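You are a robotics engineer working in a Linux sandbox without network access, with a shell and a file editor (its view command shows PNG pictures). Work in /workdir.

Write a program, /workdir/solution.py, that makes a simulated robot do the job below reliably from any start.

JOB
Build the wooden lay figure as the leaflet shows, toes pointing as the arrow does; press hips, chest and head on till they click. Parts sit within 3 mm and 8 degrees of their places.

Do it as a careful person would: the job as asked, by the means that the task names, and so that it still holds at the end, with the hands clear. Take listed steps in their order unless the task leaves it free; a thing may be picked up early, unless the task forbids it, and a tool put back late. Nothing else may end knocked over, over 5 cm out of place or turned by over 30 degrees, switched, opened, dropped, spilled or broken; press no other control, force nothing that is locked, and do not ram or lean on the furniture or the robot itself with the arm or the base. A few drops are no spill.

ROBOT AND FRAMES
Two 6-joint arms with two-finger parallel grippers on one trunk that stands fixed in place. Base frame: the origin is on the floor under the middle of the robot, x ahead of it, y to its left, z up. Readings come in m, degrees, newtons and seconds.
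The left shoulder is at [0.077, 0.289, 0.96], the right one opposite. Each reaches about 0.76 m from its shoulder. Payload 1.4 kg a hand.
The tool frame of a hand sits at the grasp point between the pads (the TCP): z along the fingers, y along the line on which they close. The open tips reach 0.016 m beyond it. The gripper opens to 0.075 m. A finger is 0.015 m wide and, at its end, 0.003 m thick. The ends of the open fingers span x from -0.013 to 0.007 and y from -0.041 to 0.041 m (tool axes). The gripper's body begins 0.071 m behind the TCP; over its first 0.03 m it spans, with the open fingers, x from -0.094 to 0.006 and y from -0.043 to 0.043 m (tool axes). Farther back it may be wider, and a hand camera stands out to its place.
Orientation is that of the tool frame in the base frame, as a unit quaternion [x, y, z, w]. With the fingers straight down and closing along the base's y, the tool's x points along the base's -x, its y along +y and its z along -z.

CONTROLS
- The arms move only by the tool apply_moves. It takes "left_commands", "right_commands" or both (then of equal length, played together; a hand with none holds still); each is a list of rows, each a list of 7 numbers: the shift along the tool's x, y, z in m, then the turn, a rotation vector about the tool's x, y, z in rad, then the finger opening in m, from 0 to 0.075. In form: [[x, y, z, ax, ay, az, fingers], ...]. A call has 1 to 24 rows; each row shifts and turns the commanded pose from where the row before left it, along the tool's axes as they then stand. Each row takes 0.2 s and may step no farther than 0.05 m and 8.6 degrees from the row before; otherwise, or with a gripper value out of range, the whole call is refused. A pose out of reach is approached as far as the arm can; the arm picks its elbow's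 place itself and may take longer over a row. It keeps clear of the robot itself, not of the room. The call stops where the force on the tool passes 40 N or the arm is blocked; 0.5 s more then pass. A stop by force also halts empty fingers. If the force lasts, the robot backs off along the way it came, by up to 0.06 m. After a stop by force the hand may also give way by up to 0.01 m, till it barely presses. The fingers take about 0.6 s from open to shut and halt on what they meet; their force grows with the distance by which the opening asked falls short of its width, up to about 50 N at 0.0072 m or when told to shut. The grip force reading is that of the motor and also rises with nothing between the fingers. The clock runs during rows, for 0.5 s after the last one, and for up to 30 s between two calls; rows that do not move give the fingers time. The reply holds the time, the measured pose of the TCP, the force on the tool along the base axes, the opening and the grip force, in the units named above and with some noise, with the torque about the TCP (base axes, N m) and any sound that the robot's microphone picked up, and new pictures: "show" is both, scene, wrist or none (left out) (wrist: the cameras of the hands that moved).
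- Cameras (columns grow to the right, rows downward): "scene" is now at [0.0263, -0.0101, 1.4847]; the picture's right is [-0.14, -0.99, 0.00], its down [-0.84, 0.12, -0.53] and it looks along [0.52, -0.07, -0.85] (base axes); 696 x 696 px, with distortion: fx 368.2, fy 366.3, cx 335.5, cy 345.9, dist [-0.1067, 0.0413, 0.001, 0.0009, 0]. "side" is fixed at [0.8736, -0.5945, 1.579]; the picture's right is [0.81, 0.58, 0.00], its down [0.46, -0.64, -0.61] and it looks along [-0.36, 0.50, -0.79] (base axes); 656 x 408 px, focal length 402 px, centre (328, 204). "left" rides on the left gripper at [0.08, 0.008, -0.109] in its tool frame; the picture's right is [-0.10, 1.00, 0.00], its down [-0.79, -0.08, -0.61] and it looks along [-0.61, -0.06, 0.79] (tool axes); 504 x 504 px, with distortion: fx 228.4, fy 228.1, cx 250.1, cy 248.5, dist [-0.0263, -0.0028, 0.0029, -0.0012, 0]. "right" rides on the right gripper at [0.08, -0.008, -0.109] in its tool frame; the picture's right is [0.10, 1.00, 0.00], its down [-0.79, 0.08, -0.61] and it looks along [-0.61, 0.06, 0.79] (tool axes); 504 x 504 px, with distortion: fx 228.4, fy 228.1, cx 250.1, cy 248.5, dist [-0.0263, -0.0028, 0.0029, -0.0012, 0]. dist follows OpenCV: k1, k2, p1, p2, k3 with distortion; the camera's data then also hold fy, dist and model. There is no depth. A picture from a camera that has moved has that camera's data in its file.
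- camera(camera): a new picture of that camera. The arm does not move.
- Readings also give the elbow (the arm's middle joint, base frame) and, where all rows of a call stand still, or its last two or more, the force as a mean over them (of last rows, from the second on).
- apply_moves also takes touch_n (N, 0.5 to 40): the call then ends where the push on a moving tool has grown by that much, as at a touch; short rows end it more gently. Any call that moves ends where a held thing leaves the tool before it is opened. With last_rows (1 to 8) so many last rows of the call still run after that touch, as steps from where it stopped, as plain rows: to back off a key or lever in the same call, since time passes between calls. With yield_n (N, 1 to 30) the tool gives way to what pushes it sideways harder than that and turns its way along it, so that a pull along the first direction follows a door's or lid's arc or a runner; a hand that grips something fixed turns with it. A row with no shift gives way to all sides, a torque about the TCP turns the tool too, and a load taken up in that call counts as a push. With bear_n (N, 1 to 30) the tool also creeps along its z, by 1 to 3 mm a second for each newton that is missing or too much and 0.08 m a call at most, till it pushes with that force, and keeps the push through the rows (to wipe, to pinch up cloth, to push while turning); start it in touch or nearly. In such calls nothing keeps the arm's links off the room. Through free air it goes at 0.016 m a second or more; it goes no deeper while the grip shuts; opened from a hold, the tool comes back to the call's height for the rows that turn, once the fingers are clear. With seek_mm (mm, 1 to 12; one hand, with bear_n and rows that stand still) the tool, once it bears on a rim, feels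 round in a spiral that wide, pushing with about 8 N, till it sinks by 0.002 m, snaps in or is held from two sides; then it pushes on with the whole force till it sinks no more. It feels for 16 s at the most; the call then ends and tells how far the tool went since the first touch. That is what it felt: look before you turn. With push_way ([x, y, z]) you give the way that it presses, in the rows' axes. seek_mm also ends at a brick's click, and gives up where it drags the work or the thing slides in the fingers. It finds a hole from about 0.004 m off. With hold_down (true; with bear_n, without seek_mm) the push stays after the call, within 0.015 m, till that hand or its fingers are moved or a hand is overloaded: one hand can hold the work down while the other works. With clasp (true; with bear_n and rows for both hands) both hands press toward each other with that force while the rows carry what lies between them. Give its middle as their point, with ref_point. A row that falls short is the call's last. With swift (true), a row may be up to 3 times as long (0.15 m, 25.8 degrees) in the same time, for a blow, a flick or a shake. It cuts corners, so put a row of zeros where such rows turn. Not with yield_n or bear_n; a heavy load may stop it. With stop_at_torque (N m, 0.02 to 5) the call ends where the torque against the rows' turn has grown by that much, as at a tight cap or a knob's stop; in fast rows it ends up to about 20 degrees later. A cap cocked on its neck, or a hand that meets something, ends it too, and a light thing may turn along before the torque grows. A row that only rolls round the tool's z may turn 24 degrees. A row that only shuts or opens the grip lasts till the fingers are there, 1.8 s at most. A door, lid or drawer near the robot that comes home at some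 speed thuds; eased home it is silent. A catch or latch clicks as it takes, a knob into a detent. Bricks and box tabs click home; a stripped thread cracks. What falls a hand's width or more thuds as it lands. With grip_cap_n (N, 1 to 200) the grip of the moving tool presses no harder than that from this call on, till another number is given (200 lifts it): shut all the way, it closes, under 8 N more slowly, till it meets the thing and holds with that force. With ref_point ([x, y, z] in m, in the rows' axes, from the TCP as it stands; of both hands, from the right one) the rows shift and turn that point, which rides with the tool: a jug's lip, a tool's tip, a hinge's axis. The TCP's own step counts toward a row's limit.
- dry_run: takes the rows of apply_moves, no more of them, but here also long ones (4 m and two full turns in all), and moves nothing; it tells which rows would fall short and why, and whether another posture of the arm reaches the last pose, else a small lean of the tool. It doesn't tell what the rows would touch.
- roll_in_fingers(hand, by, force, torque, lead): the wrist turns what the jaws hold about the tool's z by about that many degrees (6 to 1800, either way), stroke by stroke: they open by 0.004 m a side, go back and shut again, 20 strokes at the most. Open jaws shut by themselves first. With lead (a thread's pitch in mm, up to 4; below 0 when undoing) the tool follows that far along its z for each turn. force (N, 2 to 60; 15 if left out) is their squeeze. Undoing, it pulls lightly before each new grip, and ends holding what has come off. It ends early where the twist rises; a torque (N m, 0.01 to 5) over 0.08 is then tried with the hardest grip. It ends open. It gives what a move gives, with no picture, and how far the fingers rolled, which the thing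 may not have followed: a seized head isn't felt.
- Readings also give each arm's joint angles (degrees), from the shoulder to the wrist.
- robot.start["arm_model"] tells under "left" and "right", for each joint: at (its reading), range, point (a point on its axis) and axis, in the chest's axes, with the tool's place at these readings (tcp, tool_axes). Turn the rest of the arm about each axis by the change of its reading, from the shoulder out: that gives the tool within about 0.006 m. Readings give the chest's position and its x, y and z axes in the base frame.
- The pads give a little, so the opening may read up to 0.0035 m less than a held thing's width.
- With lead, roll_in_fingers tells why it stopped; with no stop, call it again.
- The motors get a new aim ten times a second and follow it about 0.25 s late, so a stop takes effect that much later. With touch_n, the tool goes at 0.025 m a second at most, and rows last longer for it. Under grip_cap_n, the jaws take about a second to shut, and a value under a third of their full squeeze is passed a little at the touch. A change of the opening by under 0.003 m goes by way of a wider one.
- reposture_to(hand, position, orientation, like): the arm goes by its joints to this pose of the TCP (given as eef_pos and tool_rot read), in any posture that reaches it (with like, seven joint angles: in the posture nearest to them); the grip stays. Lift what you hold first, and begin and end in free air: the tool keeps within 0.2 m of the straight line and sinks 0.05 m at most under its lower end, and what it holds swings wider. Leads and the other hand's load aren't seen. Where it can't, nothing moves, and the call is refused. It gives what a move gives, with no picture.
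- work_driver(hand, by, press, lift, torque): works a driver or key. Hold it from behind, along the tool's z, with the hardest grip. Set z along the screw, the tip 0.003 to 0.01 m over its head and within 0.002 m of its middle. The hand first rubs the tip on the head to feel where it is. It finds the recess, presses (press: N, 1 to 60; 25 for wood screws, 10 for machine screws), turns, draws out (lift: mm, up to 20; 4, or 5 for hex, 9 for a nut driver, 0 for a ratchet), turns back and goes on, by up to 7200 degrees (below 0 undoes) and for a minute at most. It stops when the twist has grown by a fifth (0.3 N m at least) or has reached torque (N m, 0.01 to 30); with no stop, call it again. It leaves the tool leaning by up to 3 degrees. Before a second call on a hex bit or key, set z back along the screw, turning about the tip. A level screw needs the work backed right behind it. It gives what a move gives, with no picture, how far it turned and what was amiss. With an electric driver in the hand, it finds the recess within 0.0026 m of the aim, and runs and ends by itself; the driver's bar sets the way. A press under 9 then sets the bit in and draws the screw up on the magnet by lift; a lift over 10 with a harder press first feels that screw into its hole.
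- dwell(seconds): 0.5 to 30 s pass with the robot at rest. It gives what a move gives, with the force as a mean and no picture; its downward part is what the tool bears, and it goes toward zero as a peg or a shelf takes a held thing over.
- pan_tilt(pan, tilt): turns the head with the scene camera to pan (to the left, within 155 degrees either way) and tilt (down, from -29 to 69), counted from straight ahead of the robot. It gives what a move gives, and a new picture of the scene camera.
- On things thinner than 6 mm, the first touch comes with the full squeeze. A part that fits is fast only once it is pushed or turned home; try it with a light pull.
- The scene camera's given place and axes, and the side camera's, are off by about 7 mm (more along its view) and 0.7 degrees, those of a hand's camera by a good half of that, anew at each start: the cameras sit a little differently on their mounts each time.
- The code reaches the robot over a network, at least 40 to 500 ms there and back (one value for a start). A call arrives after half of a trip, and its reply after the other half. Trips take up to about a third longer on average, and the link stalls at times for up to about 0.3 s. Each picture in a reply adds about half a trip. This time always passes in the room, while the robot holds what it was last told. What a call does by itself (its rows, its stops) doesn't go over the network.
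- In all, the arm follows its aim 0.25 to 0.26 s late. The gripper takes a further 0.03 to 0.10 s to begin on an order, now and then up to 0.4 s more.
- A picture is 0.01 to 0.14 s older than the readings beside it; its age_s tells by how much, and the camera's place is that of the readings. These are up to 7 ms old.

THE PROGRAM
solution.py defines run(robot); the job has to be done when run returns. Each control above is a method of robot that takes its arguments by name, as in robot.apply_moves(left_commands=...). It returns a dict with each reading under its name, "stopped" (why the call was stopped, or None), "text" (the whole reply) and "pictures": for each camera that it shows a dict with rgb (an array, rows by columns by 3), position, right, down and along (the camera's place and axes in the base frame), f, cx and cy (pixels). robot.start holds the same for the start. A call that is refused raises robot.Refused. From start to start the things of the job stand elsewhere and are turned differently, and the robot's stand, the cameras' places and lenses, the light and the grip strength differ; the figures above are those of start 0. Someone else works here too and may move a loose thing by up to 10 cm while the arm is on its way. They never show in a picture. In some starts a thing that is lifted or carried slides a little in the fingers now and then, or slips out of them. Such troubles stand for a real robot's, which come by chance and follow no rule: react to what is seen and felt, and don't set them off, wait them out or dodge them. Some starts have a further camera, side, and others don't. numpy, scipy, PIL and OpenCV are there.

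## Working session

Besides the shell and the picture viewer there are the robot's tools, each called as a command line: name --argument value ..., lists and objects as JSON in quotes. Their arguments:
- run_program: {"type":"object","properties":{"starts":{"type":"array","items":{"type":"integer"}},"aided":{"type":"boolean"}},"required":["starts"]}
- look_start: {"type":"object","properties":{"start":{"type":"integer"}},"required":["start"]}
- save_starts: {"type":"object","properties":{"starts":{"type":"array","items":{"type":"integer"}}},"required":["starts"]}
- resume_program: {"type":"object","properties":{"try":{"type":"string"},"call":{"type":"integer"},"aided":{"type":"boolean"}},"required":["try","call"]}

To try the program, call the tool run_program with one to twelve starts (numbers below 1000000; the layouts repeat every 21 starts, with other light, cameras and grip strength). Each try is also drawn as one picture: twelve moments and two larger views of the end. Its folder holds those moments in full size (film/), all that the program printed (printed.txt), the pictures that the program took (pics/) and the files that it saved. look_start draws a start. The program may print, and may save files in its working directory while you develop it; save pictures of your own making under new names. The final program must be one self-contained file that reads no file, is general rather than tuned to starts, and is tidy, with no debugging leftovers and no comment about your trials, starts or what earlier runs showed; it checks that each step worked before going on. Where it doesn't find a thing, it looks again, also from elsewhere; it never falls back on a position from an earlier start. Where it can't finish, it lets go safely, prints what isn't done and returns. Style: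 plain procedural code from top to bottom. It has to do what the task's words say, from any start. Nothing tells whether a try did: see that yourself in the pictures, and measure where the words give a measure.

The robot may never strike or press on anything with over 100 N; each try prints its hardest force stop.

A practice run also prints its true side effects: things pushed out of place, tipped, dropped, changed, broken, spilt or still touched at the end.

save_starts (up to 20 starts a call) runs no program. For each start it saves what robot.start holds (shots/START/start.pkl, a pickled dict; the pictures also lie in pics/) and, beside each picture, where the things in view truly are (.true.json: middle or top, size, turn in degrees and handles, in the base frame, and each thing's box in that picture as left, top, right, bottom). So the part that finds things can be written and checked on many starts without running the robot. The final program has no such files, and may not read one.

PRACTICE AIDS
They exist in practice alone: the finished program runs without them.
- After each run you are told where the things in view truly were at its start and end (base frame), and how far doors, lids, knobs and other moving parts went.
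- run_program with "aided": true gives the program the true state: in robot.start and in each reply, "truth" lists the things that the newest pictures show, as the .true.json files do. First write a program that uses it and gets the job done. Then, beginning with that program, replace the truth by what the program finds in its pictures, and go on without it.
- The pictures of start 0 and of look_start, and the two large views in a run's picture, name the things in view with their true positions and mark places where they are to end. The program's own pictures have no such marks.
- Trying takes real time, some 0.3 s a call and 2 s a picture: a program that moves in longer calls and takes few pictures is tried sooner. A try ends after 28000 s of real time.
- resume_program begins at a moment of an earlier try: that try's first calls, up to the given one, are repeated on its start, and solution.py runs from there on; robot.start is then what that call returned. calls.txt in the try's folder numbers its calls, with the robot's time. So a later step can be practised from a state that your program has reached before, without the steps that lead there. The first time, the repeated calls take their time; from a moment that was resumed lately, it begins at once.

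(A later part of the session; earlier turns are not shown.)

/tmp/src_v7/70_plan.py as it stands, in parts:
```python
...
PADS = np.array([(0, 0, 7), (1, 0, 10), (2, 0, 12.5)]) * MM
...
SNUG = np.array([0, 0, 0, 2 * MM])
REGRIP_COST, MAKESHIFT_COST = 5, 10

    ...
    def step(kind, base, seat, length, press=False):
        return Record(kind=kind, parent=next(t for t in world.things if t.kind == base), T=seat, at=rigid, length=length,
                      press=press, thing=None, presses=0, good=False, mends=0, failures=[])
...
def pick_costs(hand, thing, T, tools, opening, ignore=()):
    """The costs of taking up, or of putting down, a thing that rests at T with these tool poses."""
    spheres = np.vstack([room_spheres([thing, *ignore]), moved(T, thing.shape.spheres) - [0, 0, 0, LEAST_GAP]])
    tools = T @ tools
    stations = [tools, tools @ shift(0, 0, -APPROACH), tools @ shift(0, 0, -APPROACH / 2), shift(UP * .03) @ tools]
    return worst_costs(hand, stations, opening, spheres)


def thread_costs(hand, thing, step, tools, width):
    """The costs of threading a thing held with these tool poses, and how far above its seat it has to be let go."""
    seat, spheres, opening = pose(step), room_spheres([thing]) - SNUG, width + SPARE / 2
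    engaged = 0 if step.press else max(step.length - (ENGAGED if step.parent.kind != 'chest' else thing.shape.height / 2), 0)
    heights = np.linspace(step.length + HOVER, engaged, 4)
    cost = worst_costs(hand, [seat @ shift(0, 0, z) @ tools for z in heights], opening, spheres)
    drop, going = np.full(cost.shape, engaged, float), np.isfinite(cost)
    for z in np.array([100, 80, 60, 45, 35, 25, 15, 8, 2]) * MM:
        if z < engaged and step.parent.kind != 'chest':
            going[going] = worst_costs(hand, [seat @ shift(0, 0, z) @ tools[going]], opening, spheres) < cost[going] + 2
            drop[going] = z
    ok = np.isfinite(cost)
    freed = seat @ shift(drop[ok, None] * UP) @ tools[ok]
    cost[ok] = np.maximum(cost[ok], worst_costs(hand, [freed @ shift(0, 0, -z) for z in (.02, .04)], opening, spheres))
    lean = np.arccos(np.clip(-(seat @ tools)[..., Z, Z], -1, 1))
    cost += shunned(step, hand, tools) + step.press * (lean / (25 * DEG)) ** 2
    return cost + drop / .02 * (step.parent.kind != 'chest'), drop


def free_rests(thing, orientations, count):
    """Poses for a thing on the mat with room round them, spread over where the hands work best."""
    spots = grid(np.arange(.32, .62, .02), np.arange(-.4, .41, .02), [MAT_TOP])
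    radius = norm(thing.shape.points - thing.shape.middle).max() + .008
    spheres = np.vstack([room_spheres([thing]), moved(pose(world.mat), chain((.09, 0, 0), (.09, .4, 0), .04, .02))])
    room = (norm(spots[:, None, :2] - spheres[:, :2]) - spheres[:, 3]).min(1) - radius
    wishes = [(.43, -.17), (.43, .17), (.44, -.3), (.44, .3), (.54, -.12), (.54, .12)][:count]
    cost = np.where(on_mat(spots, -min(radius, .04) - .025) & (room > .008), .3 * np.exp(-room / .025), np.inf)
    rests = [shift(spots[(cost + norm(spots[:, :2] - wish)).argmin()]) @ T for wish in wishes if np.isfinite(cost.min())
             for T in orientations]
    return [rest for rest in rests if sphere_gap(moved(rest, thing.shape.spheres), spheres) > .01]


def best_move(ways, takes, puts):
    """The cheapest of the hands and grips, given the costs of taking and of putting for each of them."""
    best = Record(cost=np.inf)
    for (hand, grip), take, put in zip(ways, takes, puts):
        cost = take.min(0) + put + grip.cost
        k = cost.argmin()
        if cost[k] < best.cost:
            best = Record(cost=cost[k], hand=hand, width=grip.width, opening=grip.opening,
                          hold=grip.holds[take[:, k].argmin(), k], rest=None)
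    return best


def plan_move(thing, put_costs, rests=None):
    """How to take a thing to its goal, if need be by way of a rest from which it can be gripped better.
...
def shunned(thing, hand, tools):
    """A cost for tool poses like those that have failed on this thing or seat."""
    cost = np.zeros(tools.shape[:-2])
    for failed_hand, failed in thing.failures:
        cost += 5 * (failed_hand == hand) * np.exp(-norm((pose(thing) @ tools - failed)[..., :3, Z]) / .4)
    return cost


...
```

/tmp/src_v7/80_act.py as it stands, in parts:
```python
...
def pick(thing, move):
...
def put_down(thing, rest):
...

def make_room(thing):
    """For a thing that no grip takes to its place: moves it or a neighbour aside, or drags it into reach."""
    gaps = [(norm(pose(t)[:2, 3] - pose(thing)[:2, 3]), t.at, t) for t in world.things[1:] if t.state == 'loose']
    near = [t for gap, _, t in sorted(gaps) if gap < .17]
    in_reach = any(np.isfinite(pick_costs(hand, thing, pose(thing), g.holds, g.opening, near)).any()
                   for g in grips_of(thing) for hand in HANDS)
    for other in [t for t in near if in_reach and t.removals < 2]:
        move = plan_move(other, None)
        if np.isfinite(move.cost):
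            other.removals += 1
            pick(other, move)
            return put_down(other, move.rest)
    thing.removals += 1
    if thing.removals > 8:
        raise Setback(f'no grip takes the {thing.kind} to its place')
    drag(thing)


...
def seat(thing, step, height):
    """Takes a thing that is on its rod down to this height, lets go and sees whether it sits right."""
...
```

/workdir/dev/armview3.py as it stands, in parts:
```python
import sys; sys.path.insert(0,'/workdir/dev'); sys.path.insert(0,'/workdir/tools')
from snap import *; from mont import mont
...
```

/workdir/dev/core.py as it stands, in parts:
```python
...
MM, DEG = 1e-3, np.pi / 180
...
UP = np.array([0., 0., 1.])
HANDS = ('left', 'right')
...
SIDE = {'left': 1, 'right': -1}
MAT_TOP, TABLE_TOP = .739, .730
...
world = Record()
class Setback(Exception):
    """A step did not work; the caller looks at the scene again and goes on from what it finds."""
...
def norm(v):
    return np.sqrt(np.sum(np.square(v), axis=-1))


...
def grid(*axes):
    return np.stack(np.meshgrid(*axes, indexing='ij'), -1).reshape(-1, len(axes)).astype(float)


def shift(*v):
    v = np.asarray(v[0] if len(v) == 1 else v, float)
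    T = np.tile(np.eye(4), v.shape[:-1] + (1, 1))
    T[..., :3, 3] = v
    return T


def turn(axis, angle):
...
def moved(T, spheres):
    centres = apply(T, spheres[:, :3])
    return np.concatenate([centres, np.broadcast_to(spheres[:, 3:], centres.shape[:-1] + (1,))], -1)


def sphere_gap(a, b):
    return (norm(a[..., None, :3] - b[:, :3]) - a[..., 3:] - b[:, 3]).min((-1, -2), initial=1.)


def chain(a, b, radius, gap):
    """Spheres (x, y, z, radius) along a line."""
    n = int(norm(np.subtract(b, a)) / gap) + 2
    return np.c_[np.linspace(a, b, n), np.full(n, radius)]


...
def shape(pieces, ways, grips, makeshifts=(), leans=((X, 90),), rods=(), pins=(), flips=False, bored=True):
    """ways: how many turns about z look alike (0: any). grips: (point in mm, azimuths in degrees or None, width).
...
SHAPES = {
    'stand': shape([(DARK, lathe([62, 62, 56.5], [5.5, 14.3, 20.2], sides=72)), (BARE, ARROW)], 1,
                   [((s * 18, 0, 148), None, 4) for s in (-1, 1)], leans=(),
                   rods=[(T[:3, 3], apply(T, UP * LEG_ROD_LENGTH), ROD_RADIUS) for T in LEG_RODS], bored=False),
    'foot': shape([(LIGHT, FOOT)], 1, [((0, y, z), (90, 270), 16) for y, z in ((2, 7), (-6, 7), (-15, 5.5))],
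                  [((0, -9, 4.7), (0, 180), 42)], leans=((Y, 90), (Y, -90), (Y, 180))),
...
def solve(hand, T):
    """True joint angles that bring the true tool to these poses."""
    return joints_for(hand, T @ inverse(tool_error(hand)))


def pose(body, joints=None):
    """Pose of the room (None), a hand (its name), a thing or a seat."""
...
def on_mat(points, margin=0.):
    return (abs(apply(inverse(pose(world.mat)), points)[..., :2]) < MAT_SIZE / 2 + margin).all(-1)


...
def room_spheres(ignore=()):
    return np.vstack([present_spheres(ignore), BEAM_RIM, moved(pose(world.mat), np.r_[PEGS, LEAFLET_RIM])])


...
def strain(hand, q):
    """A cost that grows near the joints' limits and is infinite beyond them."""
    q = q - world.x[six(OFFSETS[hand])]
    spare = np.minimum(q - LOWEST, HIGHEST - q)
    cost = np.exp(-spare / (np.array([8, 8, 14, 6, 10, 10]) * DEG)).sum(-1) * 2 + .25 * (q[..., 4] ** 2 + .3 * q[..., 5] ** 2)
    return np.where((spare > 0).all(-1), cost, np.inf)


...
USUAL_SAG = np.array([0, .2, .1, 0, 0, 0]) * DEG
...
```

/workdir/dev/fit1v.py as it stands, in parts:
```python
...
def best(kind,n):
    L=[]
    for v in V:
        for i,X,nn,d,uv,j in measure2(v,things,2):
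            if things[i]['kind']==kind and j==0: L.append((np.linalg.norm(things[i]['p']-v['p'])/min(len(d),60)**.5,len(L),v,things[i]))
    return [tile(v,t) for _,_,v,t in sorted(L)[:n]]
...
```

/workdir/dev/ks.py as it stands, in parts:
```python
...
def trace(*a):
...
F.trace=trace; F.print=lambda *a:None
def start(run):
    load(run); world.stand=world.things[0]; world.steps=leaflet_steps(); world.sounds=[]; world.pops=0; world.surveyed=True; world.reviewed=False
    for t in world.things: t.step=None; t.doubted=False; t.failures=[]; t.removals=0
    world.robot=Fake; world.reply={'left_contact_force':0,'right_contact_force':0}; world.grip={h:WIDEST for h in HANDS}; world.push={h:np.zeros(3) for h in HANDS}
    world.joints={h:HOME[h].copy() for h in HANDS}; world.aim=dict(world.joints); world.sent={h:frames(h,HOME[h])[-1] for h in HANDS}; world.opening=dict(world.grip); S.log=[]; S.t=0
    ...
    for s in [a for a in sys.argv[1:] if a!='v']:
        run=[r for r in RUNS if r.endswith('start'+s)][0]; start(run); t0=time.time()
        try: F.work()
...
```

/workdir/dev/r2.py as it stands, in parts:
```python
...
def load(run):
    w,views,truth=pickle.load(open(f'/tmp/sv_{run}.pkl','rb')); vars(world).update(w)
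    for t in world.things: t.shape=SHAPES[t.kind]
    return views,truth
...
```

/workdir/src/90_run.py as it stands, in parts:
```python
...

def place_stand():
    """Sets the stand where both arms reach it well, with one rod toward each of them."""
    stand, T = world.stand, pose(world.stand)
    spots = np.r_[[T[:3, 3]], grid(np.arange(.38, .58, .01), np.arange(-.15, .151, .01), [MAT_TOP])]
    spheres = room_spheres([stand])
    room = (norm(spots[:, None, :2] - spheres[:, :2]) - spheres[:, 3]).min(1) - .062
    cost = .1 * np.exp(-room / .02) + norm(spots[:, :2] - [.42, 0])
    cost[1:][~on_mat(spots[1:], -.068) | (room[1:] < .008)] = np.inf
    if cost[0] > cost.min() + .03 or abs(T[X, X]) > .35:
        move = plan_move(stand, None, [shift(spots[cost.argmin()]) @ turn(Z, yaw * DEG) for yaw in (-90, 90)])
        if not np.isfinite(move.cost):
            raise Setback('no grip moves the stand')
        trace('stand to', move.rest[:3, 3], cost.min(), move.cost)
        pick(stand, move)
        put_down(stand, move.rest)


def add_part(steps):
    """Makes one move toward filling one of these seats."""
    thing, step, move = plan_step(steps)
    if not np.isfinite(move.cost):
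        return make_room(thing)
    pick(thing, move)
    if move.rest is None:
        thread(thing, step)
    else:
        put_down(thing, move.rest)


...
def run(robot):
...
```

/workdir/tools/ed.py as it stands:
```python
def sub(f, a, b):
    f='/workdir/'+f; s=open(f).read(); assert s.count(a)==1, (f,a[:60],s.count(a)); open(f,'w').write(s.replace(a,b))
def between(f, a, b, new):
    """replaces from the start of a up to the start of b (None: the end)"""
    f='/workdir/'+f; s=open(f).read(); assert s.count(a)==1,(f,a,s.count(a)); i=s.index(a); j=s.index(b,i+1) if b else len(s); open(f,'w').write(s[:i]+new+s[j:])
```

```bash
cd /workdir; cat > /tmp/e3.py <<'EOF'
import sys; sys.path.insert(0,'/workdir/tools')
from ed import *
between('src/90_run.py','def place_stand():','def add_part','''def stand_spot():
    """The best spot for the stand, which may be where it is now, and the parts that are in the way there."""
    parts, here = world.things[1:], pose(world.stand)[:3, 3]
    spots = np.r_[[here], grid(np.arange(.4, .58, .005), np.arange(-.12, .121, .01), [MAT_TOP])]
    gaps = np.array([room_round(spots, moved(pose(t), t.shape.spheres)) - STAND_RADIUS for t in parts])
    movable = np.array([[t.removals < 2] for t in parts])
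    cost = norm(spots - STAND_PLACE) + np.where(movable, .01 * (gaps < .02), .1 * np.exp(-gaps / .02)).sum(0)
    free = on_mat(spots, -.068) & (room_round(spots, room_spheres(world.things)) > .08) & (movable | (gaps > .008)).all(0)
    k = np.r_[cost[0] - .015, np.where(free, cost, np.inf)[1:]].argmin()
    return spots[k], [t for t, gap in zip(parts, gaps[:, k]) if gap < .02 and t.removals < 2]


def place_stand():
    """Sets the stand where both arms reach it well, with one rod toward each of them. Parts in its way go first."""
    spot, in_way = stand_spot()
    while in_way:
        move_aside(in_way[0])
        spot, in_way = stand_spot()
    if norm(spot - pose(world.stand)[:3, 3]) > MM or abs(pose(world.stand)[X, X]) > .25:
        move = plan_move(world.stand, None, [shift(spot) @ turn(Z, yaw * DEG) for yaw in (-90, 90)])
        if not np.isfinite(move.cost):
            raise Setback('no grip moves the stand')
        trace('stand to', move.rest[:3, 3], move.cost)
        pick(world.stand, move)
        put_down(world.stand, move.rest)


''')
sub('src/70_plan.py','REGRIP_COST, MAKESHIFT_COST = 5, 10','''REGRIP_COST, MAKESHIFT_COST, ASKEW_COST, CROSSING_COST = 5, 10, 8, 20
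STAND_PLACE, STAND_RADIUS = np.array([.42, 0, MAT_TOP]), .062''')
between('src/70_plan.py','def free_rests(','def best_move','''def room_round(spots, spheres):
    return (norm(spots[:, None, :2] - spheres[:, :2]) - spheres[:, 3]).min(1)


def free_rests(thing, orientations, count):
    """Poses for a thing on the mat with room round them, spread over where the hands work best."""
    spots = grid(np.arange(.32, .62, .02), np.arange(-.4, .41, .02), [MAT_TOP])
    radius = norm(thing.shape.points - thing.shape.middle).max() + .008
    spheres = np.vstack([room_spheres([thing]), chain(STAND_PLACE, STAND_PLACE + [.05, 0, 0], STAND_RADIUS + .015, .02),
                         moved(pose(world.mat), chain((.09, 0, 0), (.09, .4, 0), .04, .02))])
    room = room_round(spots, spheres) - radius
    wishes = np.array([(.38, -.2), (.38, .2), (.44, -.3), (.44, .3), (.54, -.14), (.54, .14)])[:count]
    wishes += world.random.normal(size=wishes.shape) * .01
    cost = np.where(on_mat(spots, -min(radius, .04) - .025) & (room > .008), .3 * np.exp(-room / .025), np.inf)
    rests = [shift(spots[(cost + norm(spots[:, :2] - wish)).argmin()]) @ T for wish in wishes if np.isfinite(cost.min())
             for T in orientations]
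    return [rest for rest in rests if sphere_gap(moved(rest, thing.shape.spheres), spheres) > .01]


''')
sub('src/70_plan.py','''    cost += shunned(step, hand, tools) + step.press * (lean / (25 * DEG)) ** 2
    return cost + drop / .02 * (step.parent.kind != 'chest'), drop
''','''    cost += shunned(step, hand, tools) + step.press * (lean / (25 * DEG)) ** 2
    askew = seat @ shift(heights[[0, -1], None] * UP)[:, None] @ tools[ok]
    askew = np.array([askew @ shift(PADS[0]) @ turn(Y, angle * DEG) @ shift(-PADS[0]) for angle in (-4, 4)])
    cost[ok] += ASKEW_COST * np.isinf(strain(hand, solve(hand, askew))).any((0, 1))
    return cost + CROSSING_COST * (seat[Y, Z] * SIDE[hand] < -.2) + drop / .02 * (step.parent.kind != 'chest'), drop
''')
sub('src/70_plan.py','''    """The costs of threading a thing held with these tool poses, and how far above its seat it has to be let go."""''',
'''    """The costs of threading a thing held with these tool poses, and how far above its seat it has to be let go.
    The arm should be able to make up for a thing that sits askew, and should not work on a rod that leans away from it."""''')
between('src/80_act.py','def make_room(','    thing.removals += 1\n    if thing.removals > 8','''def move_aside(thing):
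    """Takes a loose thing to a free spot. Returns whether there was a way to."""
    thing.removals += 1
    move = plan_move(thing, None)
    if np.isfinite(move.cost):
        pick(thing, move)
        put_down(thing, move.rest)
    return np.isfinite(move.cost)


def make_room(thing):
    """For a thing that no grip takes to its place: moves it or a neighbour aside, or drags it into reach."""
    gaps = [(norm(pose(t)[:2, 3] - pose(thing)[:2, 3]), t.at, t) for t in world.things[1:] if t.state == 'loose']
    near = [t for gap, _, t in sorted(gaps) if gap < .17]
    in_reach = any(np.isfinite(pick_costs(hand, thing, pose(thing), g.holds, g.opening, near)).any()
                   for g in grips_of(thing) for hand in HANDS)
    if in_reach and any(move_aside(t) for t in near if t.removals < 3):
        return
''')
EOF
python /tmp/e3.py; python tools/build.py
python - <<'EOF'
s=open('/workdir/dev/ks.py').read()
s=s.replace("    load(run); world.stand","    snapload(run); world.stand")
s=s.replace("def start(run):","""def snapload(run):
    import glob
    if run.startswith('011'): return load(run)
    f=sorted(glob.glob(f'/workdir/runs/{run}/log/*place_stand.snap'))[0]; w,_=pickle.load(open(f,'rb')); vars(world).update(w)
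    for t in world.things: t.shape=SHAPES[t.kind]
    world.sag={h:USUAL_SAG for h in HANDS}
def start(run):""")
s=s.replace("run=[r for r in RUNS if r.endswith('start'+s)][0];","run=[r for r in ['026_start'+s,'028_start'+s,'011_start'+s] if os.path.exists('/workdir/runs/'+r+'/log')][0];")
open('/workdir/dev/ks.py','w').write(s)
EOF
cd /tmp/rp; (OMP_NUM_THREADS=1 timeout 560 python /workdir/dev/ks.py 8 17 18 > k1.txt 2>&1 &  OMP_NUM_THREADS=1 timeout 560 python /workdir/dev/ks.py 19 11 12 > k2.txt 2>&1; wait); cat k1.txt k2.txt
```

```text
8 cpu 69 sim 1560 18 thig:l6R knee:l9R [0.47 0.02] stan:l6R foot:l4 foot:r10R foot:r4 shin:l1 shin:l1 knee:r3 knee:l3 thig:l1 thig:l1 hips:r3 Pl25 wais:r3 ches:r7 Pl35 head:r3 Pl35 uppe:r1 uppe:r6R uppe:l1 fore:r1 fore:r8R fore:l1 hand:r2 hand:r7R hand:l3
17 cpu 68 sim 1513 18 uppe:r6R knee:l8R [ 0.42 -0.  ] stan:r6R foot:l4 foot:r10R foot:l4 shin:r1 shin:r1 knee:r3 knee:l3 thig:l0 thig:l1 hips:r2 Pr20 wais:r3 ches:r5 Pr30 head:r2 Pr30 uppe:r1 uppe:l1 fore:r1 fore:r6R fore:l1 hand:r2 hand:r6R hand:l2
18 cpu 67 sim 1620 18 fore:l6R shin:l6R [ 0.42 -0.  ] stan:l6R foot:l9R foot:r3 hips:r7R hand:r6R ches:r7R foot:l11R foot:l4 shin:r1 shin:l1 knee:l3 knee:r3 thig:l1 thig:l1 hips:r2 Pr20 wais:r3 ches:r4 Pr30 head:r2 Pr30 uppe:l1 uppe:r1 fore:l1 fore:r1 hand:r2 hand:r6R hand:l2
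19 cpu 71 sim 1537 18 head:r6R shin:r6R knee:l9R [ 0.46 -0.  ] stan:r6R foot:l8 foot:l10R foot:l4 shin:r1 shin:l1 knee:l3 knee:r3 thig:r1 thig:l1 hips:r3 Pr25 ches:r9R ches:r8R ches:r8R wais:r6 ches:r4 Pr35 head:r3 Pr35 uppe:l1 uppe:r1 fore:r1 fore:l1 hand:r2 hand:l2
11 cpu 90 sim 1522 18 knee:r9R [ 0.42 -0.01] stan:r6R foot:l9R foot:r3 foot:r10R foot:r4 shin:l1 shin:r1 knee:l3 knee:r3 thig:l0 thig:r1 hips:r2 Pr20 wais:r3 ches:r5 Pr30 head:r2 Pr30 uppe:r1 uppe:r6R uppe:l1 fore:l1 fore:r1 hand:r2 hand:r6R hand:l2
12 cpu 57 sim 1443 18 [ 0.42 -0.  ] stan:l6R foot:l6 foot:l9R foot:r3 shin:l1 shin:l1 knee:l3 knee:l3 thig:l1 thig:l1 hips:l2 Pl20 wais:l3 ches:r4 Pr30 head:r2 Pr35 uppe:l1 uppe:r1 fore:r1 fore:r12R fore:l3 hand:r2 hand:r7R hand:l2
```

```bash
cd /tmp/rp; (OMP_NUM_THREADS=1 timeout 560 python /workdir/dev/ks.py 19 v > k1.txt 2>&1 &  OMP_NUM_THREADS=1 timeout 560 python /workdir/dev/ks.py 18 v > k2.txt 2>&1; wait); grep -E "^(pick|put_down|make_room|drag)" k1.txt | head -42; echo; grep -E "^(pick|put_down|make_room|drag)" k2.txt | head -26; cat b.py
```

```text
pick head@[0.461, -0.038, 0.739] lean0 right cost 5.6 tilt 22 REST
put_down head@[0.461, -0.038, 0.769] lean0 
pick shin@[0.403, -0.033, 0.739] lean0 right cost 5.6 tilt 15 REST
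put_down shin@[0.403, -0.033, 0.769] lean0 
pick knee@[0.436, 0.055, 0.739] lean0 left cost 8.6 tilt 0 REST
put_down knee@[0.436, 0.055, 0.769] lean0 
pick stand@[0.579, -0.056, 0.739] lean0 right cost 5.9 tilt 45 REST
put_down stand@[0.578, -0.056, 0.769] lean0 
pick foot@[0.626, 0.129, 0.739] lean0 left cost 8.2 tilt 30
pick foot@[0.673, 0.122, 0.739] lean0 left cost 10.1 tilt 45 REST
put_down foot@[0.673, 0.122, 0.769] lean0 
pick foot@[0.448, 0.315, 0.739] lean0 left cost 3.8 tilt 52
pick shin@[0.48, -0.14, 0.739] lean0 right cost 0.8 tilt 45
pick shin@[0.511, 0.26, 0.739] lean0 left cost 0.8 tilt 45
pick knee@[0.674, 0.214, 0.739] lean0 left cost 2.9 tilt 49
pick knee@[0.44, 0.26, 0.739] lean0 right cost 3.2 tilt 52
pick thigh@[0.438, 0.157, 0.739] lean0 right cost 0.6 tilt 45
pick thigh@[0.485, 0.367, 0.739] lean0 left cost 0.6 tilt 30
pick hips@[0.41, -0.316, 0.739] lean0 right cost 2.7 tilt 30
make_room waist@[0.732, -0.101, 0.739] lean0
pick chest@[0.697, -0.179, 0.739] lean0 right cost 9.3 tilt 55 REST
put_down chest@[0.697, -0.179, 0.769] lean0 
make_room waist@[0.732, -0.101, 0.739] lean0
pick chest@[0.6, -0.08, 0.739] lean0 right cost 8.5 tilt 38 REST
put_down chest@[0.6, -0.08, 0.769] lean0 
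make_room waist@[0.732, -0.101, 0.739] lean0
pick chest@[0.6, -0.08, 0.739] lean0 right cost 7.9 tilt 38 REST
put_down chest@[0.6, -0.08, 0.769] lean0 
pick waist@[0.732, -0.101, 0.739] lean0 right cost 6.0 tilt 52
pick chest@[0.6, -0.08, 0.739] lean0 right cost 4.4 tilt 38
pick head@[0.5, -0.28, 0.739] lean0 right cost 3.0 tilt 38
pick upper arm@[0.417, -0.137, 0.739] lean0 left cost 0.7 tilt 49
pick upper arm@[0.464, -0.38, 0.739] lean0 right cost 0.8 tilt 30
pick forearm@[0.573, -0.395, 0.739] lean0 right cost 0.9 tilt 38
pick forearm@[0.434, -0.201, 0.739] lean0 left cost 0.9 tilt 52
pick hand@[0.55, -0.349, 0.739] lean0 right cost 2.1 tilt 38
pick hand@[0.493, -0.199, 0.739] lean0 left cost 2.4 tilt 49

pick forearm@[0.344, 0.016, 0.739] lean0 left cost 5.7 tilt 8 REST
put_down forearm@[0.344, 0.016, 0.769] lean0 
pick shin@[0.395, 0.036, 0.739] lean0 left cost 5.6 tilt 15 REST
put_down shin@[0.395, 0.036, 0.769] lean0 
pick stand@[0.51, 0.026, 0.739] lean0 left cost 5.7 tilt 38 REST
put_down stand@[0.51, 0.026, 0.769] lean0 
pick foot@[0.392, 0.107, 0.739] lean0 left cost 9.2 tilt 0 REST
put_down foot@[0.392, 0.107, 0.769] lean0 
pick foot@[0.372, 0.136, 0.739] lean0 right cost 3.4 tilt 52
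make_room foot@[0.615, -0.081, 0.739] lean0
pick hips@[0.681, -0.082, 0.739] lean0 right cost 6.6 tilt 52 REST
put_down hips@[0.681, -0.082, 0.769] lean0 
make_room foot@[0.615, -0.081, 0.739] lean0
pick hand@[0.496, -0.056, 0.739] lean0 right cost 6.3 tilt 15 REST
put_down hand@[0.496, -0.056, 0.769] lean0 
make_room foot@[0.615, -0.081, 0.739] lean0
pick chest@[0.485, -0.112, 0.739] lean0 right cost 7.0 tilt 15 REST
put_down chest@[0.485, -0.112, 0.769] lean0 
pick foot@[0.615, -0.081, 0.739] lean0 left cost 10.7 tilt 45 REST
put_down foot@[0.615, -0.081, 0.769] lean0 
pick foot@[0.535, 0.308, 0.739] lean0 left cost 4.5 tilt 49
pick shin@[0.46, 0.16, 0.739] lean0 right cost 0.8 tilt 45
pick shin@[0.334, -0.054, 0.739] lean0 left cost 0.9 tilt 45
pick knee@[0.454, 0.407, 0.739] lean0 left cost 2.9 tilt 22
pick knee@[0.396, 0.219, 0.739] lean0 right cost 3.0 tilt 45
pick thigh@[0.51, 0.433, 0.739] lean0 left cost 0.7 tilt 30
import sys; sys.path.insert(0,'/workdir/dev')
from snap import *
import glob,os
W=520;ims=[]
for d in sorted(glob.glob('/workdir/runs/02[68]_start*'),key=lambda d:int(d.split('start')[1])):
    run=os.path.basename(d)
    try: snap(run,70,'place_stand')
    except Exception as e: print(run,e); continue
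    im=np.full((330,480,3),255,np.uint8)
    P=lambda p:(int(240-p[1]*400),int(330-(p[0]-.1)*400))
    M=pose(world.mat)
    c=[apply(M,np.array([a*.275,b*.42,0])) for a,b in((1,1),(1,-1),(-1,-1),(-1,1))]
    cv2.polylines(im,[np.array([P(p) for p in c])],True,(0,150,0))
    for s in moved(M,np.r_[PEGS,LEAFLET_RIM]): cv2.circle(im,P(s),2,(255,0,0),-1)
    for t in present():
        for s in moved(pose(t),t.shape.spheres): cv2.circle(im,P(s),int(s[3]*400)+1,(0,0,200) if t.kind!='stand' else (90,90,90),-1)
        cv2.putText(im,t.kind[:4],P(pose(t)[:3,3]),0,.35,(0,0,0))
    cv2.circle(im,P((.42,0)),25,(255,0,255),1)
    for h in HANDS: cv2.circle(im,P(SHOULDER[h]),280,(200,200,200),1)
    cv2.line(im,P((.165,.4)),P((.165,-.4)),(0,0,0))
    cv2.putText(im,run,(5,15),0,.5,(0,0,0)); ims.append(im)
while len(ims)%4: ims.append(ims[0]*0)
cv2.imwrite('/workdir/view/a.png',np.vstack([np.hstack(ims[i:i+4]) for i in range(0,len(ims),4)]))
```

```bash
cd /workdir; cat src/50_measure.py
```

```text
# ---------------------------------------------------------------------------------------------------- pictures

LEAFLET = slab((0, 72, 260, -20, 412), (285, 170, 182, -20, 412))
FINGERTIP = np.array([(5.6, 0, 16), (5.6, 3, 16), (-5.3, 0, 16), (6, 0, 4), (6, 4.9, 4), (-9.3, 0, 12), (-16.5, 0, 4)]) * MM
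FINGER_SIDE = np.r_[FINGER[0][0], FINGER[1][0]]
EDGE_COLOURS = np.array([[1, 1, 0], [0, -2, .3], [-1, 1, 0]])
EDGE_SHRINK = .4


def camera_pose(picture):
    T = shift(picture['position'])
    T[:3, :3] = Rotation.from_matrix(np.array([picture['right'], picture['down'], picture['along']]).T).as_matrix()
    return T


def new_view(camera, picture):
    view = Record(camera=camera, rgb=np.ascontiguousarray(picture['rgb'], np.uint8), given=camera_pose(picture),
                  focal=np.array([picture['f'], picture.get('fy', picture['f'])]),
                  centre=np.array([picture['cx'], picture['cy']]), warp=np.array(picture.get('dist', np.zeros(5)), float),
                  joints=dict(world.joints), opening=dict(world.opening))
    place_camera(view)
    return view


def project(view, points):
    local = (points - view.T[:3, 3]) @ view.T[:3, :3]
    x, y = (local[:, :2] / np.maximum(local[:, 2:], 1e-3)).T
    k1, k2, p1, p2 = view.warp[:4]
    r2 = np.minimum(x * x + y * y, 3)
    g = 1 + k1 * r2 + k2 * r2 * r2
    bent = np.stack([x * g + 2 * p1 * x * y + p2 * (r2 + 2 * x * x), y * g + p1 * (r2 + 2 * y * y) + 2 * p2 * x * y], 1)
    return bent * view.focal + view.centre, local[:, 2]


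def to_level(view, pixels, z):
    """Where the rays of these pixels meet a level plane, at 2 m at the farthest."""
    K = np.array([[view.focal[0], 0, view.centre[0]], [0, view.focal[1], view.centre[1]], [0, 0, 1]])
    flat = cv2.undistortPoints(np.array(pixels, float).reshape(-1, 1, 2), K, view.warp)[:, 0]
    rays = unit(np.c_[flat, np.ones(len(flat))]) @ view.T[:3, :3].T
    drop = view.T[Z, 3] - z
    return view.T[:3, 3] + rays * (drop / np.maximum(-rays[:, Z], drop / 2))[:, None]


def pixel_rates(view, points, normals):
    """Pixels that each point travels along its normal for a twist of its body against the camera."""
    local = (points - view.T[:3, 3]) @ view.T[:3, :3]
    n = normals * view.focal / local[:, 2:]
    rate = np.c_[n, -(n * local[:, :2]).sum(1) / local[:, 2]] @ view.T[:3, :3].T
    return np.c_[rate, np.cross(points, rate)]


def sample(image, pixels):
    flat = pixels.reshape(-1, 2).astype(np.float32)
    rows = np.pad(flat, ((0, 1024 - len(flat) % 1024), (0, 0))).reshape(-1, 1024, 2)
    values = cv2.remap(image, rows, None, cv2.INTER_LINEAR, borderMode=cv2.BORDER_REPLICATE)
    return values.reshape(-1, *image.shape[2:])[:len(flat)].reshape(pixels.shape[:-1] + image.shape[2:]).astype(np.float32)


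def in_picture(view, pixels, border=4):
    return ((pixels > border) & (pixels < np.array(view.rgb.shape[1::-1]) - 1 - border)).all(-1)


def screened(eye, points, screens, margin):
    """Which points lie behind one of the convex pieces, seen from the eye."""
    out = np.zeros(len(points), bool)
    rays = (points - eye).T.astype(np.float32)
    for T, (_, planes) in screens:
        normals = planes[:, :3] @ T[:3, :3].T
        start = (normals @ (eye - T[:3, 3]) + planes[:, 3] - margin).astype(np.float32)
        rate = normals.astype(np.float32) @ rays
        facing = start > 0
        if facing.any():
            enter = (start[facing, None] / np.maximum(-rate[facing], 1e-9)).max(0)
            out |= (enter < 1) & (start[~facing, None] + np.minimum(enter, 1) * rate[~facing] <= 0).all(0)
    return out


def visible(view, points, margin=1.5 * MM):
    pixels, depth = project(view, points)
    ok = in_picture(view, pixels) & (depth > .02)
    ok[ok] = ~screened(view.T[:3, 3], points[ok], view.screens, margin)
    return ok


def mat_colours(view):
    points = apply(pose(world.mat), grid(np.arange(-.24, .05, .008), np.arange(-.38, .38, .008), [0]))
    return sample(view.rgb, project(view, points[visible(view, points, .01)])[0]) + 3


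def balance(views):
    """Takes each camera's colour cast from the grey mat."""
    for camera in {v.camera for v in views}:
        colours = np.vstack([mat_colours(v) for v in views if v.camera == camera])
        if len(colours) > 100:
            world.tint[camera] = np.median(colours[:, 1:2] / colours, axis=0)


def tones(view, blur=.7):
    """Logarithms of the red, green and blue of a picture, without its colour cast."""
    return np.log(cv2.GaussianBlur((view.rgb + np.float32(3)) * world.tint[view.camera].astype(np.float32), (0, 0), blur))


def classify(view):
    """Gives the view maps of how much each pixel looks like each of the materials."""
    r, g, b = cv2.split(tones(view))
    red, green, blue = cv2.split(cv2.GaussianBlur(view.rgb + np.float32(3), (0, 0), .7))
    overexposed = np.clip((np.minimum(g - b, np.log(green / blue)) - .07) / .12, 0, 1) * np.clip((red - 222) / 15, 0, 1)
    wood = np.maximum(np.clip((r - b - .14) / .22, 0, 1) * np.clip((r - g) / .06, 0, 1), overexposed)
    dark = np.clip((r - 2 * g + b + .1) / .11, 0, 1)
    grey = np.median(np.r_[np.log(mat_colours(view)[:, 1]), g[::50, ::50].ravel()])
    black = np.clip((np.float32(grey) - g - .15) / .35, 0, 1)
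    maps = [wood * (1 - dark / 2), wood * (1 + dark) / 2, 1 - wood, black, np.clip((r - g + .14) / .09, 0, 1)]
    view.material = (255 * np.array(maps + [np.maximum(wood * dark, black)])).astype(np.uint8)
    return view


def outline(view, points):
    """Evenly spaced points on the outline of a convex piece, or None if it is not in the picture."""
    pixels, depth = project(view, points)
    if depth.min() < .015 or not in_picture(view, pixels).any():
        return None
    a = cv2.convexHull(pixels.astype(np.float32), returnPoints=False)[:, 0]
    b = np.roll(a, -1)
    sides = pixels[b] - pixels[a]
    lengths = norm(sides) + 1e-9
    normals = sides[:, ::-1] * [1, -1] / lengths[:, None]
    ends = np.cumsum(lengths)
    count = int(np.clip(ends[-1] / 2.5, 10, 70))
    along = (np.arange(count) + .5) * ends[-1] / count
    k = np.searchsorted(ends, along)
    part = (ends[k] - along) / lengths[k]
    part = (part / depth[a[k]] / (part / depth[a[k]] + (1 - part) / depth[b[k]]))[:, None]
    rim = points[a[k]] * part + points[b[k]] * (1 - part)
    return Record(points=rim, pixels=project(view, rim)[0], normals=normals[k], hull=pixels[a],
                  lines=np.c_[normals, -(normals * pixels[a]).sum(1)])


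def beyond(piece, pixels):
    """How many pixels outside an outline these pixels lie."""
    return (pixels @ piece.lines[:, :2].T + piece.lines[:, 2]).max(1)


def find_edges(view, pixels, normals, reach, material):
    """Offsets along the normals at which the material ends, and which of them are plain to see."""
    t = np.arange(-2 * int(reach + 3.5), 2 * int(reach + 3.5) + 1) / 2
    spots = pixels[:, None] + normals[:, None] * t[:, None]
    colour = sample(view.rgb, spots) * world.tint[view.camera] @ EDGE_COLOURS
    made = sample(view.material[material], spots) / 255
    inside, outside = (made[:, :-12] + made[:, 2:-10]) / 2, (made[:, 10:-2] + made[:, 12:]) / 2
    contrast = (colour[:, 1:-11] + colour[:, 3:-9] - colour[:, 9:-3] - colour[:, 11:-1]) / 2
    slope = np.maximum(((colour[:, 5:-7] - colour[:, 7:-5]) * contrast).sum(2), 0)
    score = slope ** .35 * inside * np.maximum(inside - outside + .08, 0) * (1 - .4 * (t[6:-6] / (reach + 1)) ** 2)
    row, k = np.arange(len(pixels)), score.argmax(1)
    near = k[:, None] + np.arange(2, 11)
    step = colour[row[:, None], near - 1] - colour[row[:, None], near + 1]
    weight = np.maximum((step * contrast[row, k][:, None]).sum(2), 0) ** 2
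    stark = norm(contrast[row, k]) > .4 * np.maximum(norm(colour[row, k + 2]), norm(colour[row, k + 10]))
    plain = (inside[row, k] > .5) & ((inside[row, k] - outside[row, k] > .2) | stark) & (norm(contrast[row, k]) > 8)
    return (weight * t[near]).sum(1) / (weight.sum(1) + 1e-6) + EDGE_SHRINK, plain


def find_rod(view, pixels, normals, half_width, reach):
    """Offsets of the straight ridge that a rod makes near these pixels."""
    wing = int(round(2 * half_width + 3))
    n = int(2 * reach)
    t = np.arange(-n - wing, n + wing + 1) / 2
    spots = pixels[:, None, None] + normals[:, None, None] * t[:, None, None] \
        + (normals[:, ::-1] * [1, -1])[:, None, None] * np.arange(-3, 4, 1.5)[:, None]
    across = np.lib.stride_tricks.sliding_window_view(sample(view.rgb, spots).mean(2), 2 * wing + 1, axis=1)
    left, right = across[..., :1], across[..., -1:]
    core = max(wing - 4, 1)
    score = norm(np.moveaxis(across[..., wing - core:wing + core + 1] - (left + right) / 2, 2, 3)).mean(2) \
        - .6 * norm((left - right)[..., 0])
    row = np.arange(len(pixels))
    ends = grid(np.arange(2 * n + 1), np.arange(2 * n + 1))
    lines = np.round(np.linspace(ends[:, 0], ends[:, 1], len(pixels), axis=1)).astype(int)
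    k = lines[(np.clip(score, 0, 40)[row, lines].mean(1) * (1 - .3 * (norm(ends - n) / (n + 1)) ** 2)).argmax()]
    ground = left + (right - left) * np.linspace(0, 1, 2 * wing + 1)
    weight = norm(np.swapaxes((across - ground)[row, k], 1, 2))
    weight = np.minimum(weight, .7 * weight.max(1, keepdims=True)) ** 2
    return (k - n) / 2 + weight @ np.arange(-wing, wing + 1) / 2 / (weight.sum(1) + 1e-6), score[row, k] > 9


def features(view):
    """The outlines and rods that the view should show, each with the points that nothing hides."""
    found = []
    for thing in present():
        T = pose(thing, view.joints)
        for material, points in thing.shape.pieces:
            piece = outline(view, apply(T, points))
            if piece:
                piece.thing, piece.solid = thing, material != BARE
                piece.material = SOMBRE if material == DARK and thing.state == 'held' and thing.kind != 'stand' else material
                piece.ceiling = T[Z, 3] + thing.shape.height - MM if thing.kind == 'stand' else np.inf
                found.append(piece)
        for a, b, radius in thing.shape.rods:
            ends, depth = project(view, apply(T, np.array([a, b])))
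            count = int(min(norm(ends[1] - ends[0]) / 8, 20))
            if count > 1 and depth.min() > .02:
                points = apply(T, np.linspace(a, b, 2 * count + 1)[1::2])
                pixels = project(view, points)[0]
                found.append(Record(thing=thing, material=None, solid=False, points=points, pixels=pixels,
                                    normals=unit(np.gradient(pixels, axis=0))[:, ::-1] * [1, -1],
                                    half_width=radius * view.focal[0] / depth.mean()))
    if not found:
        return []
    points, pixels = np.vstack([f.points for f in found]), np.vstack([f.pixels for f in found])
    owner = np.repeat(np.arange(len(found)), [len(f.points) for f in found])
    clear, faint = visible(view, points), np.zeros(len(points), bool)
    for i, piece in enumerate(found):
        if piece.solid:
            near = clear & (owner != i) & ((pixels > piece.hull.min(0) - 3) & (pixels < piece.hull.max(0) + 3)).all(1)
            near[near] = beyond(piece, pixels[near]) < 2.5
            clear[near], faint[near] = points[near, Z] > piece.ceiling, True
        elif piece.material is None:
            near = clear & (owner != i) & np.array([f.material is None for f in found])[owner]
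            across = ((pixels[near, None] - piece.pixels) * piece.normals).sum(2)
            clear[near] = ~((abs(across) < 2 * piece.half_width + 3) & (norm(pixels[near, None] - piece.pixels) < 12)).any(1)
    for i, f in enumerate(found):
        f.points, f.pixels, f.normals, f.faint = (a[clear[owner == i]] for a in (f.points, f.pixels, f.normals, faint[owner == i]))
    return [f for f in found if len(f.points) > 2]


def fingertips(view):
    """The outlines of the camera's own fingertips if they are empty, and of the other hand's if they hold something."""
    found = []
    for hand in [h for h in HANDS if view.camera in HANDS and (h == view.camera) != bool(held(h))]:
        thing, tool = held(hand), pose(hand, view.joints)
        corners, root = (FINGER_SIDE, -.02) if thing else (FINGERTIP, .005)
        tips = [outline(view, apply(tool, (corners + [0, view.opening[hand] / 2, 0]) * [1, s, 1])) for s in (-1, 1)]
        load = thing and outline(view, apply(pose(thing, view.joints), thing.shape.points))
        for tip, twin in zip(tips, tips[::-1]) if all(tips) else ():
            keep = (apply(inverse(tool), tip.points)[:, Z] > root) & (beyond(twin, tip.pixels) > 0)
            keep &= (beyond(load, tip.pixels) > 2.5) & visible(view, tip.points, -.003) if load else True
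            found.append(Record(thing=hand, material=BLACK, points=tip.points[keep], pixels=tip.pixels[keep],
                                normals=tip.normals[keep]))
    return [f for f in found if len(f.points) > 2]


def mat_edges(view):
    """The back and side edges of the mat as the view should show them."""
    found = []
    for axis, s in (X, 1), (Y, 1), (Y, -1):
        T = pose(world.mat) @ turn(Z, heading(s * np.eye(2)[axis])) @ shift(MAT_SIZE[axis] / 2, 0, 0)
        side_shows = apply(inverse(T), view.T[:3, 3])[X] > 0
        points = apply(T, grid([0], np.linspace(-.48, .48, 40) * MAT_SIZE[1 - axis], [side_shows * (TABLE_TOP - MAT_TOP)]))
        points = points[visible(view, points, .01)]
        if len(points) > 4:
            pixels = project(view, points)[0]
            normals = unit(project(view, points + T[:3, Y] * MM)[0] - pixels)[:, ::-1] * [1, -1]
            normals *= np.sign(((project(view, points + T[:3, X] * MM)[0] - pixels) * normals).sum(1, keepdims=True))
            found.append(Record(thing=world.mat, material=GREY, points=points, pixels=pixels, normals=normals))
    return found


def fit_outlines(views, sources=(features, fingertips), rounds=5):
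    """Updates the estimate from the views, and notes in each how much of every thing it showed and how well it fitted."""
    def sense(view, k):
        view.shown, view.fitted = np.zeros((2, len(world.x)))
        for f in [f for source in sources for f in source(view)]:
            relative = jacobian(f.thing, view.joints) - view.J
            rates = pixel_rates(view, f.points, f.normals) @ relative
            doubt = np.sqrt(((rates @ world.P) * rates).sum(1).mean())
            reach = max(2., min(2.5 * doubt, max(14, .4 * np.ptp(f.pixels, axis=0).max())) * .6 ** k)
            if f.material is None:
                if reach > 4:
                    continue
                offsets, plain = find_rod(view, f.pixels, f.normals, f.half_width, reach)
            else:
                offsets, plain = find_edges(view, f.pixels, f.normals, reach, f.material)
            if f.material in (LIGHT, DARK, SOMBRE):
                view.shown[f.thing.at] += (plain | ~f.faint).sum()
                view.fitted[f.thing.at] += (plain & (abs(offsets) < 1.2)).sum()
            if plain.sum() > max(2, .25 * len(plain)):
                weights = plain / (1 + (3 * offsets / reach) ** 2) / (.2 * reach) ** 2 / np.sqrt(max(1, plain.sum() / 6))
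                yield relative, f.points, f.normals, offsets, weights, np.array([.2, .2, .3 * (f.material is not None)])
    fuse(views, sense, rounds)


def support(thing, views):
    """How many outline points of the thing the views showed, and the share of them that fitted."""
    shown = sum(v.shown[thing.at] for v in views)
    return shown, sum(v.fitted[thing.at] for v in views) / max(shown, 1)
```

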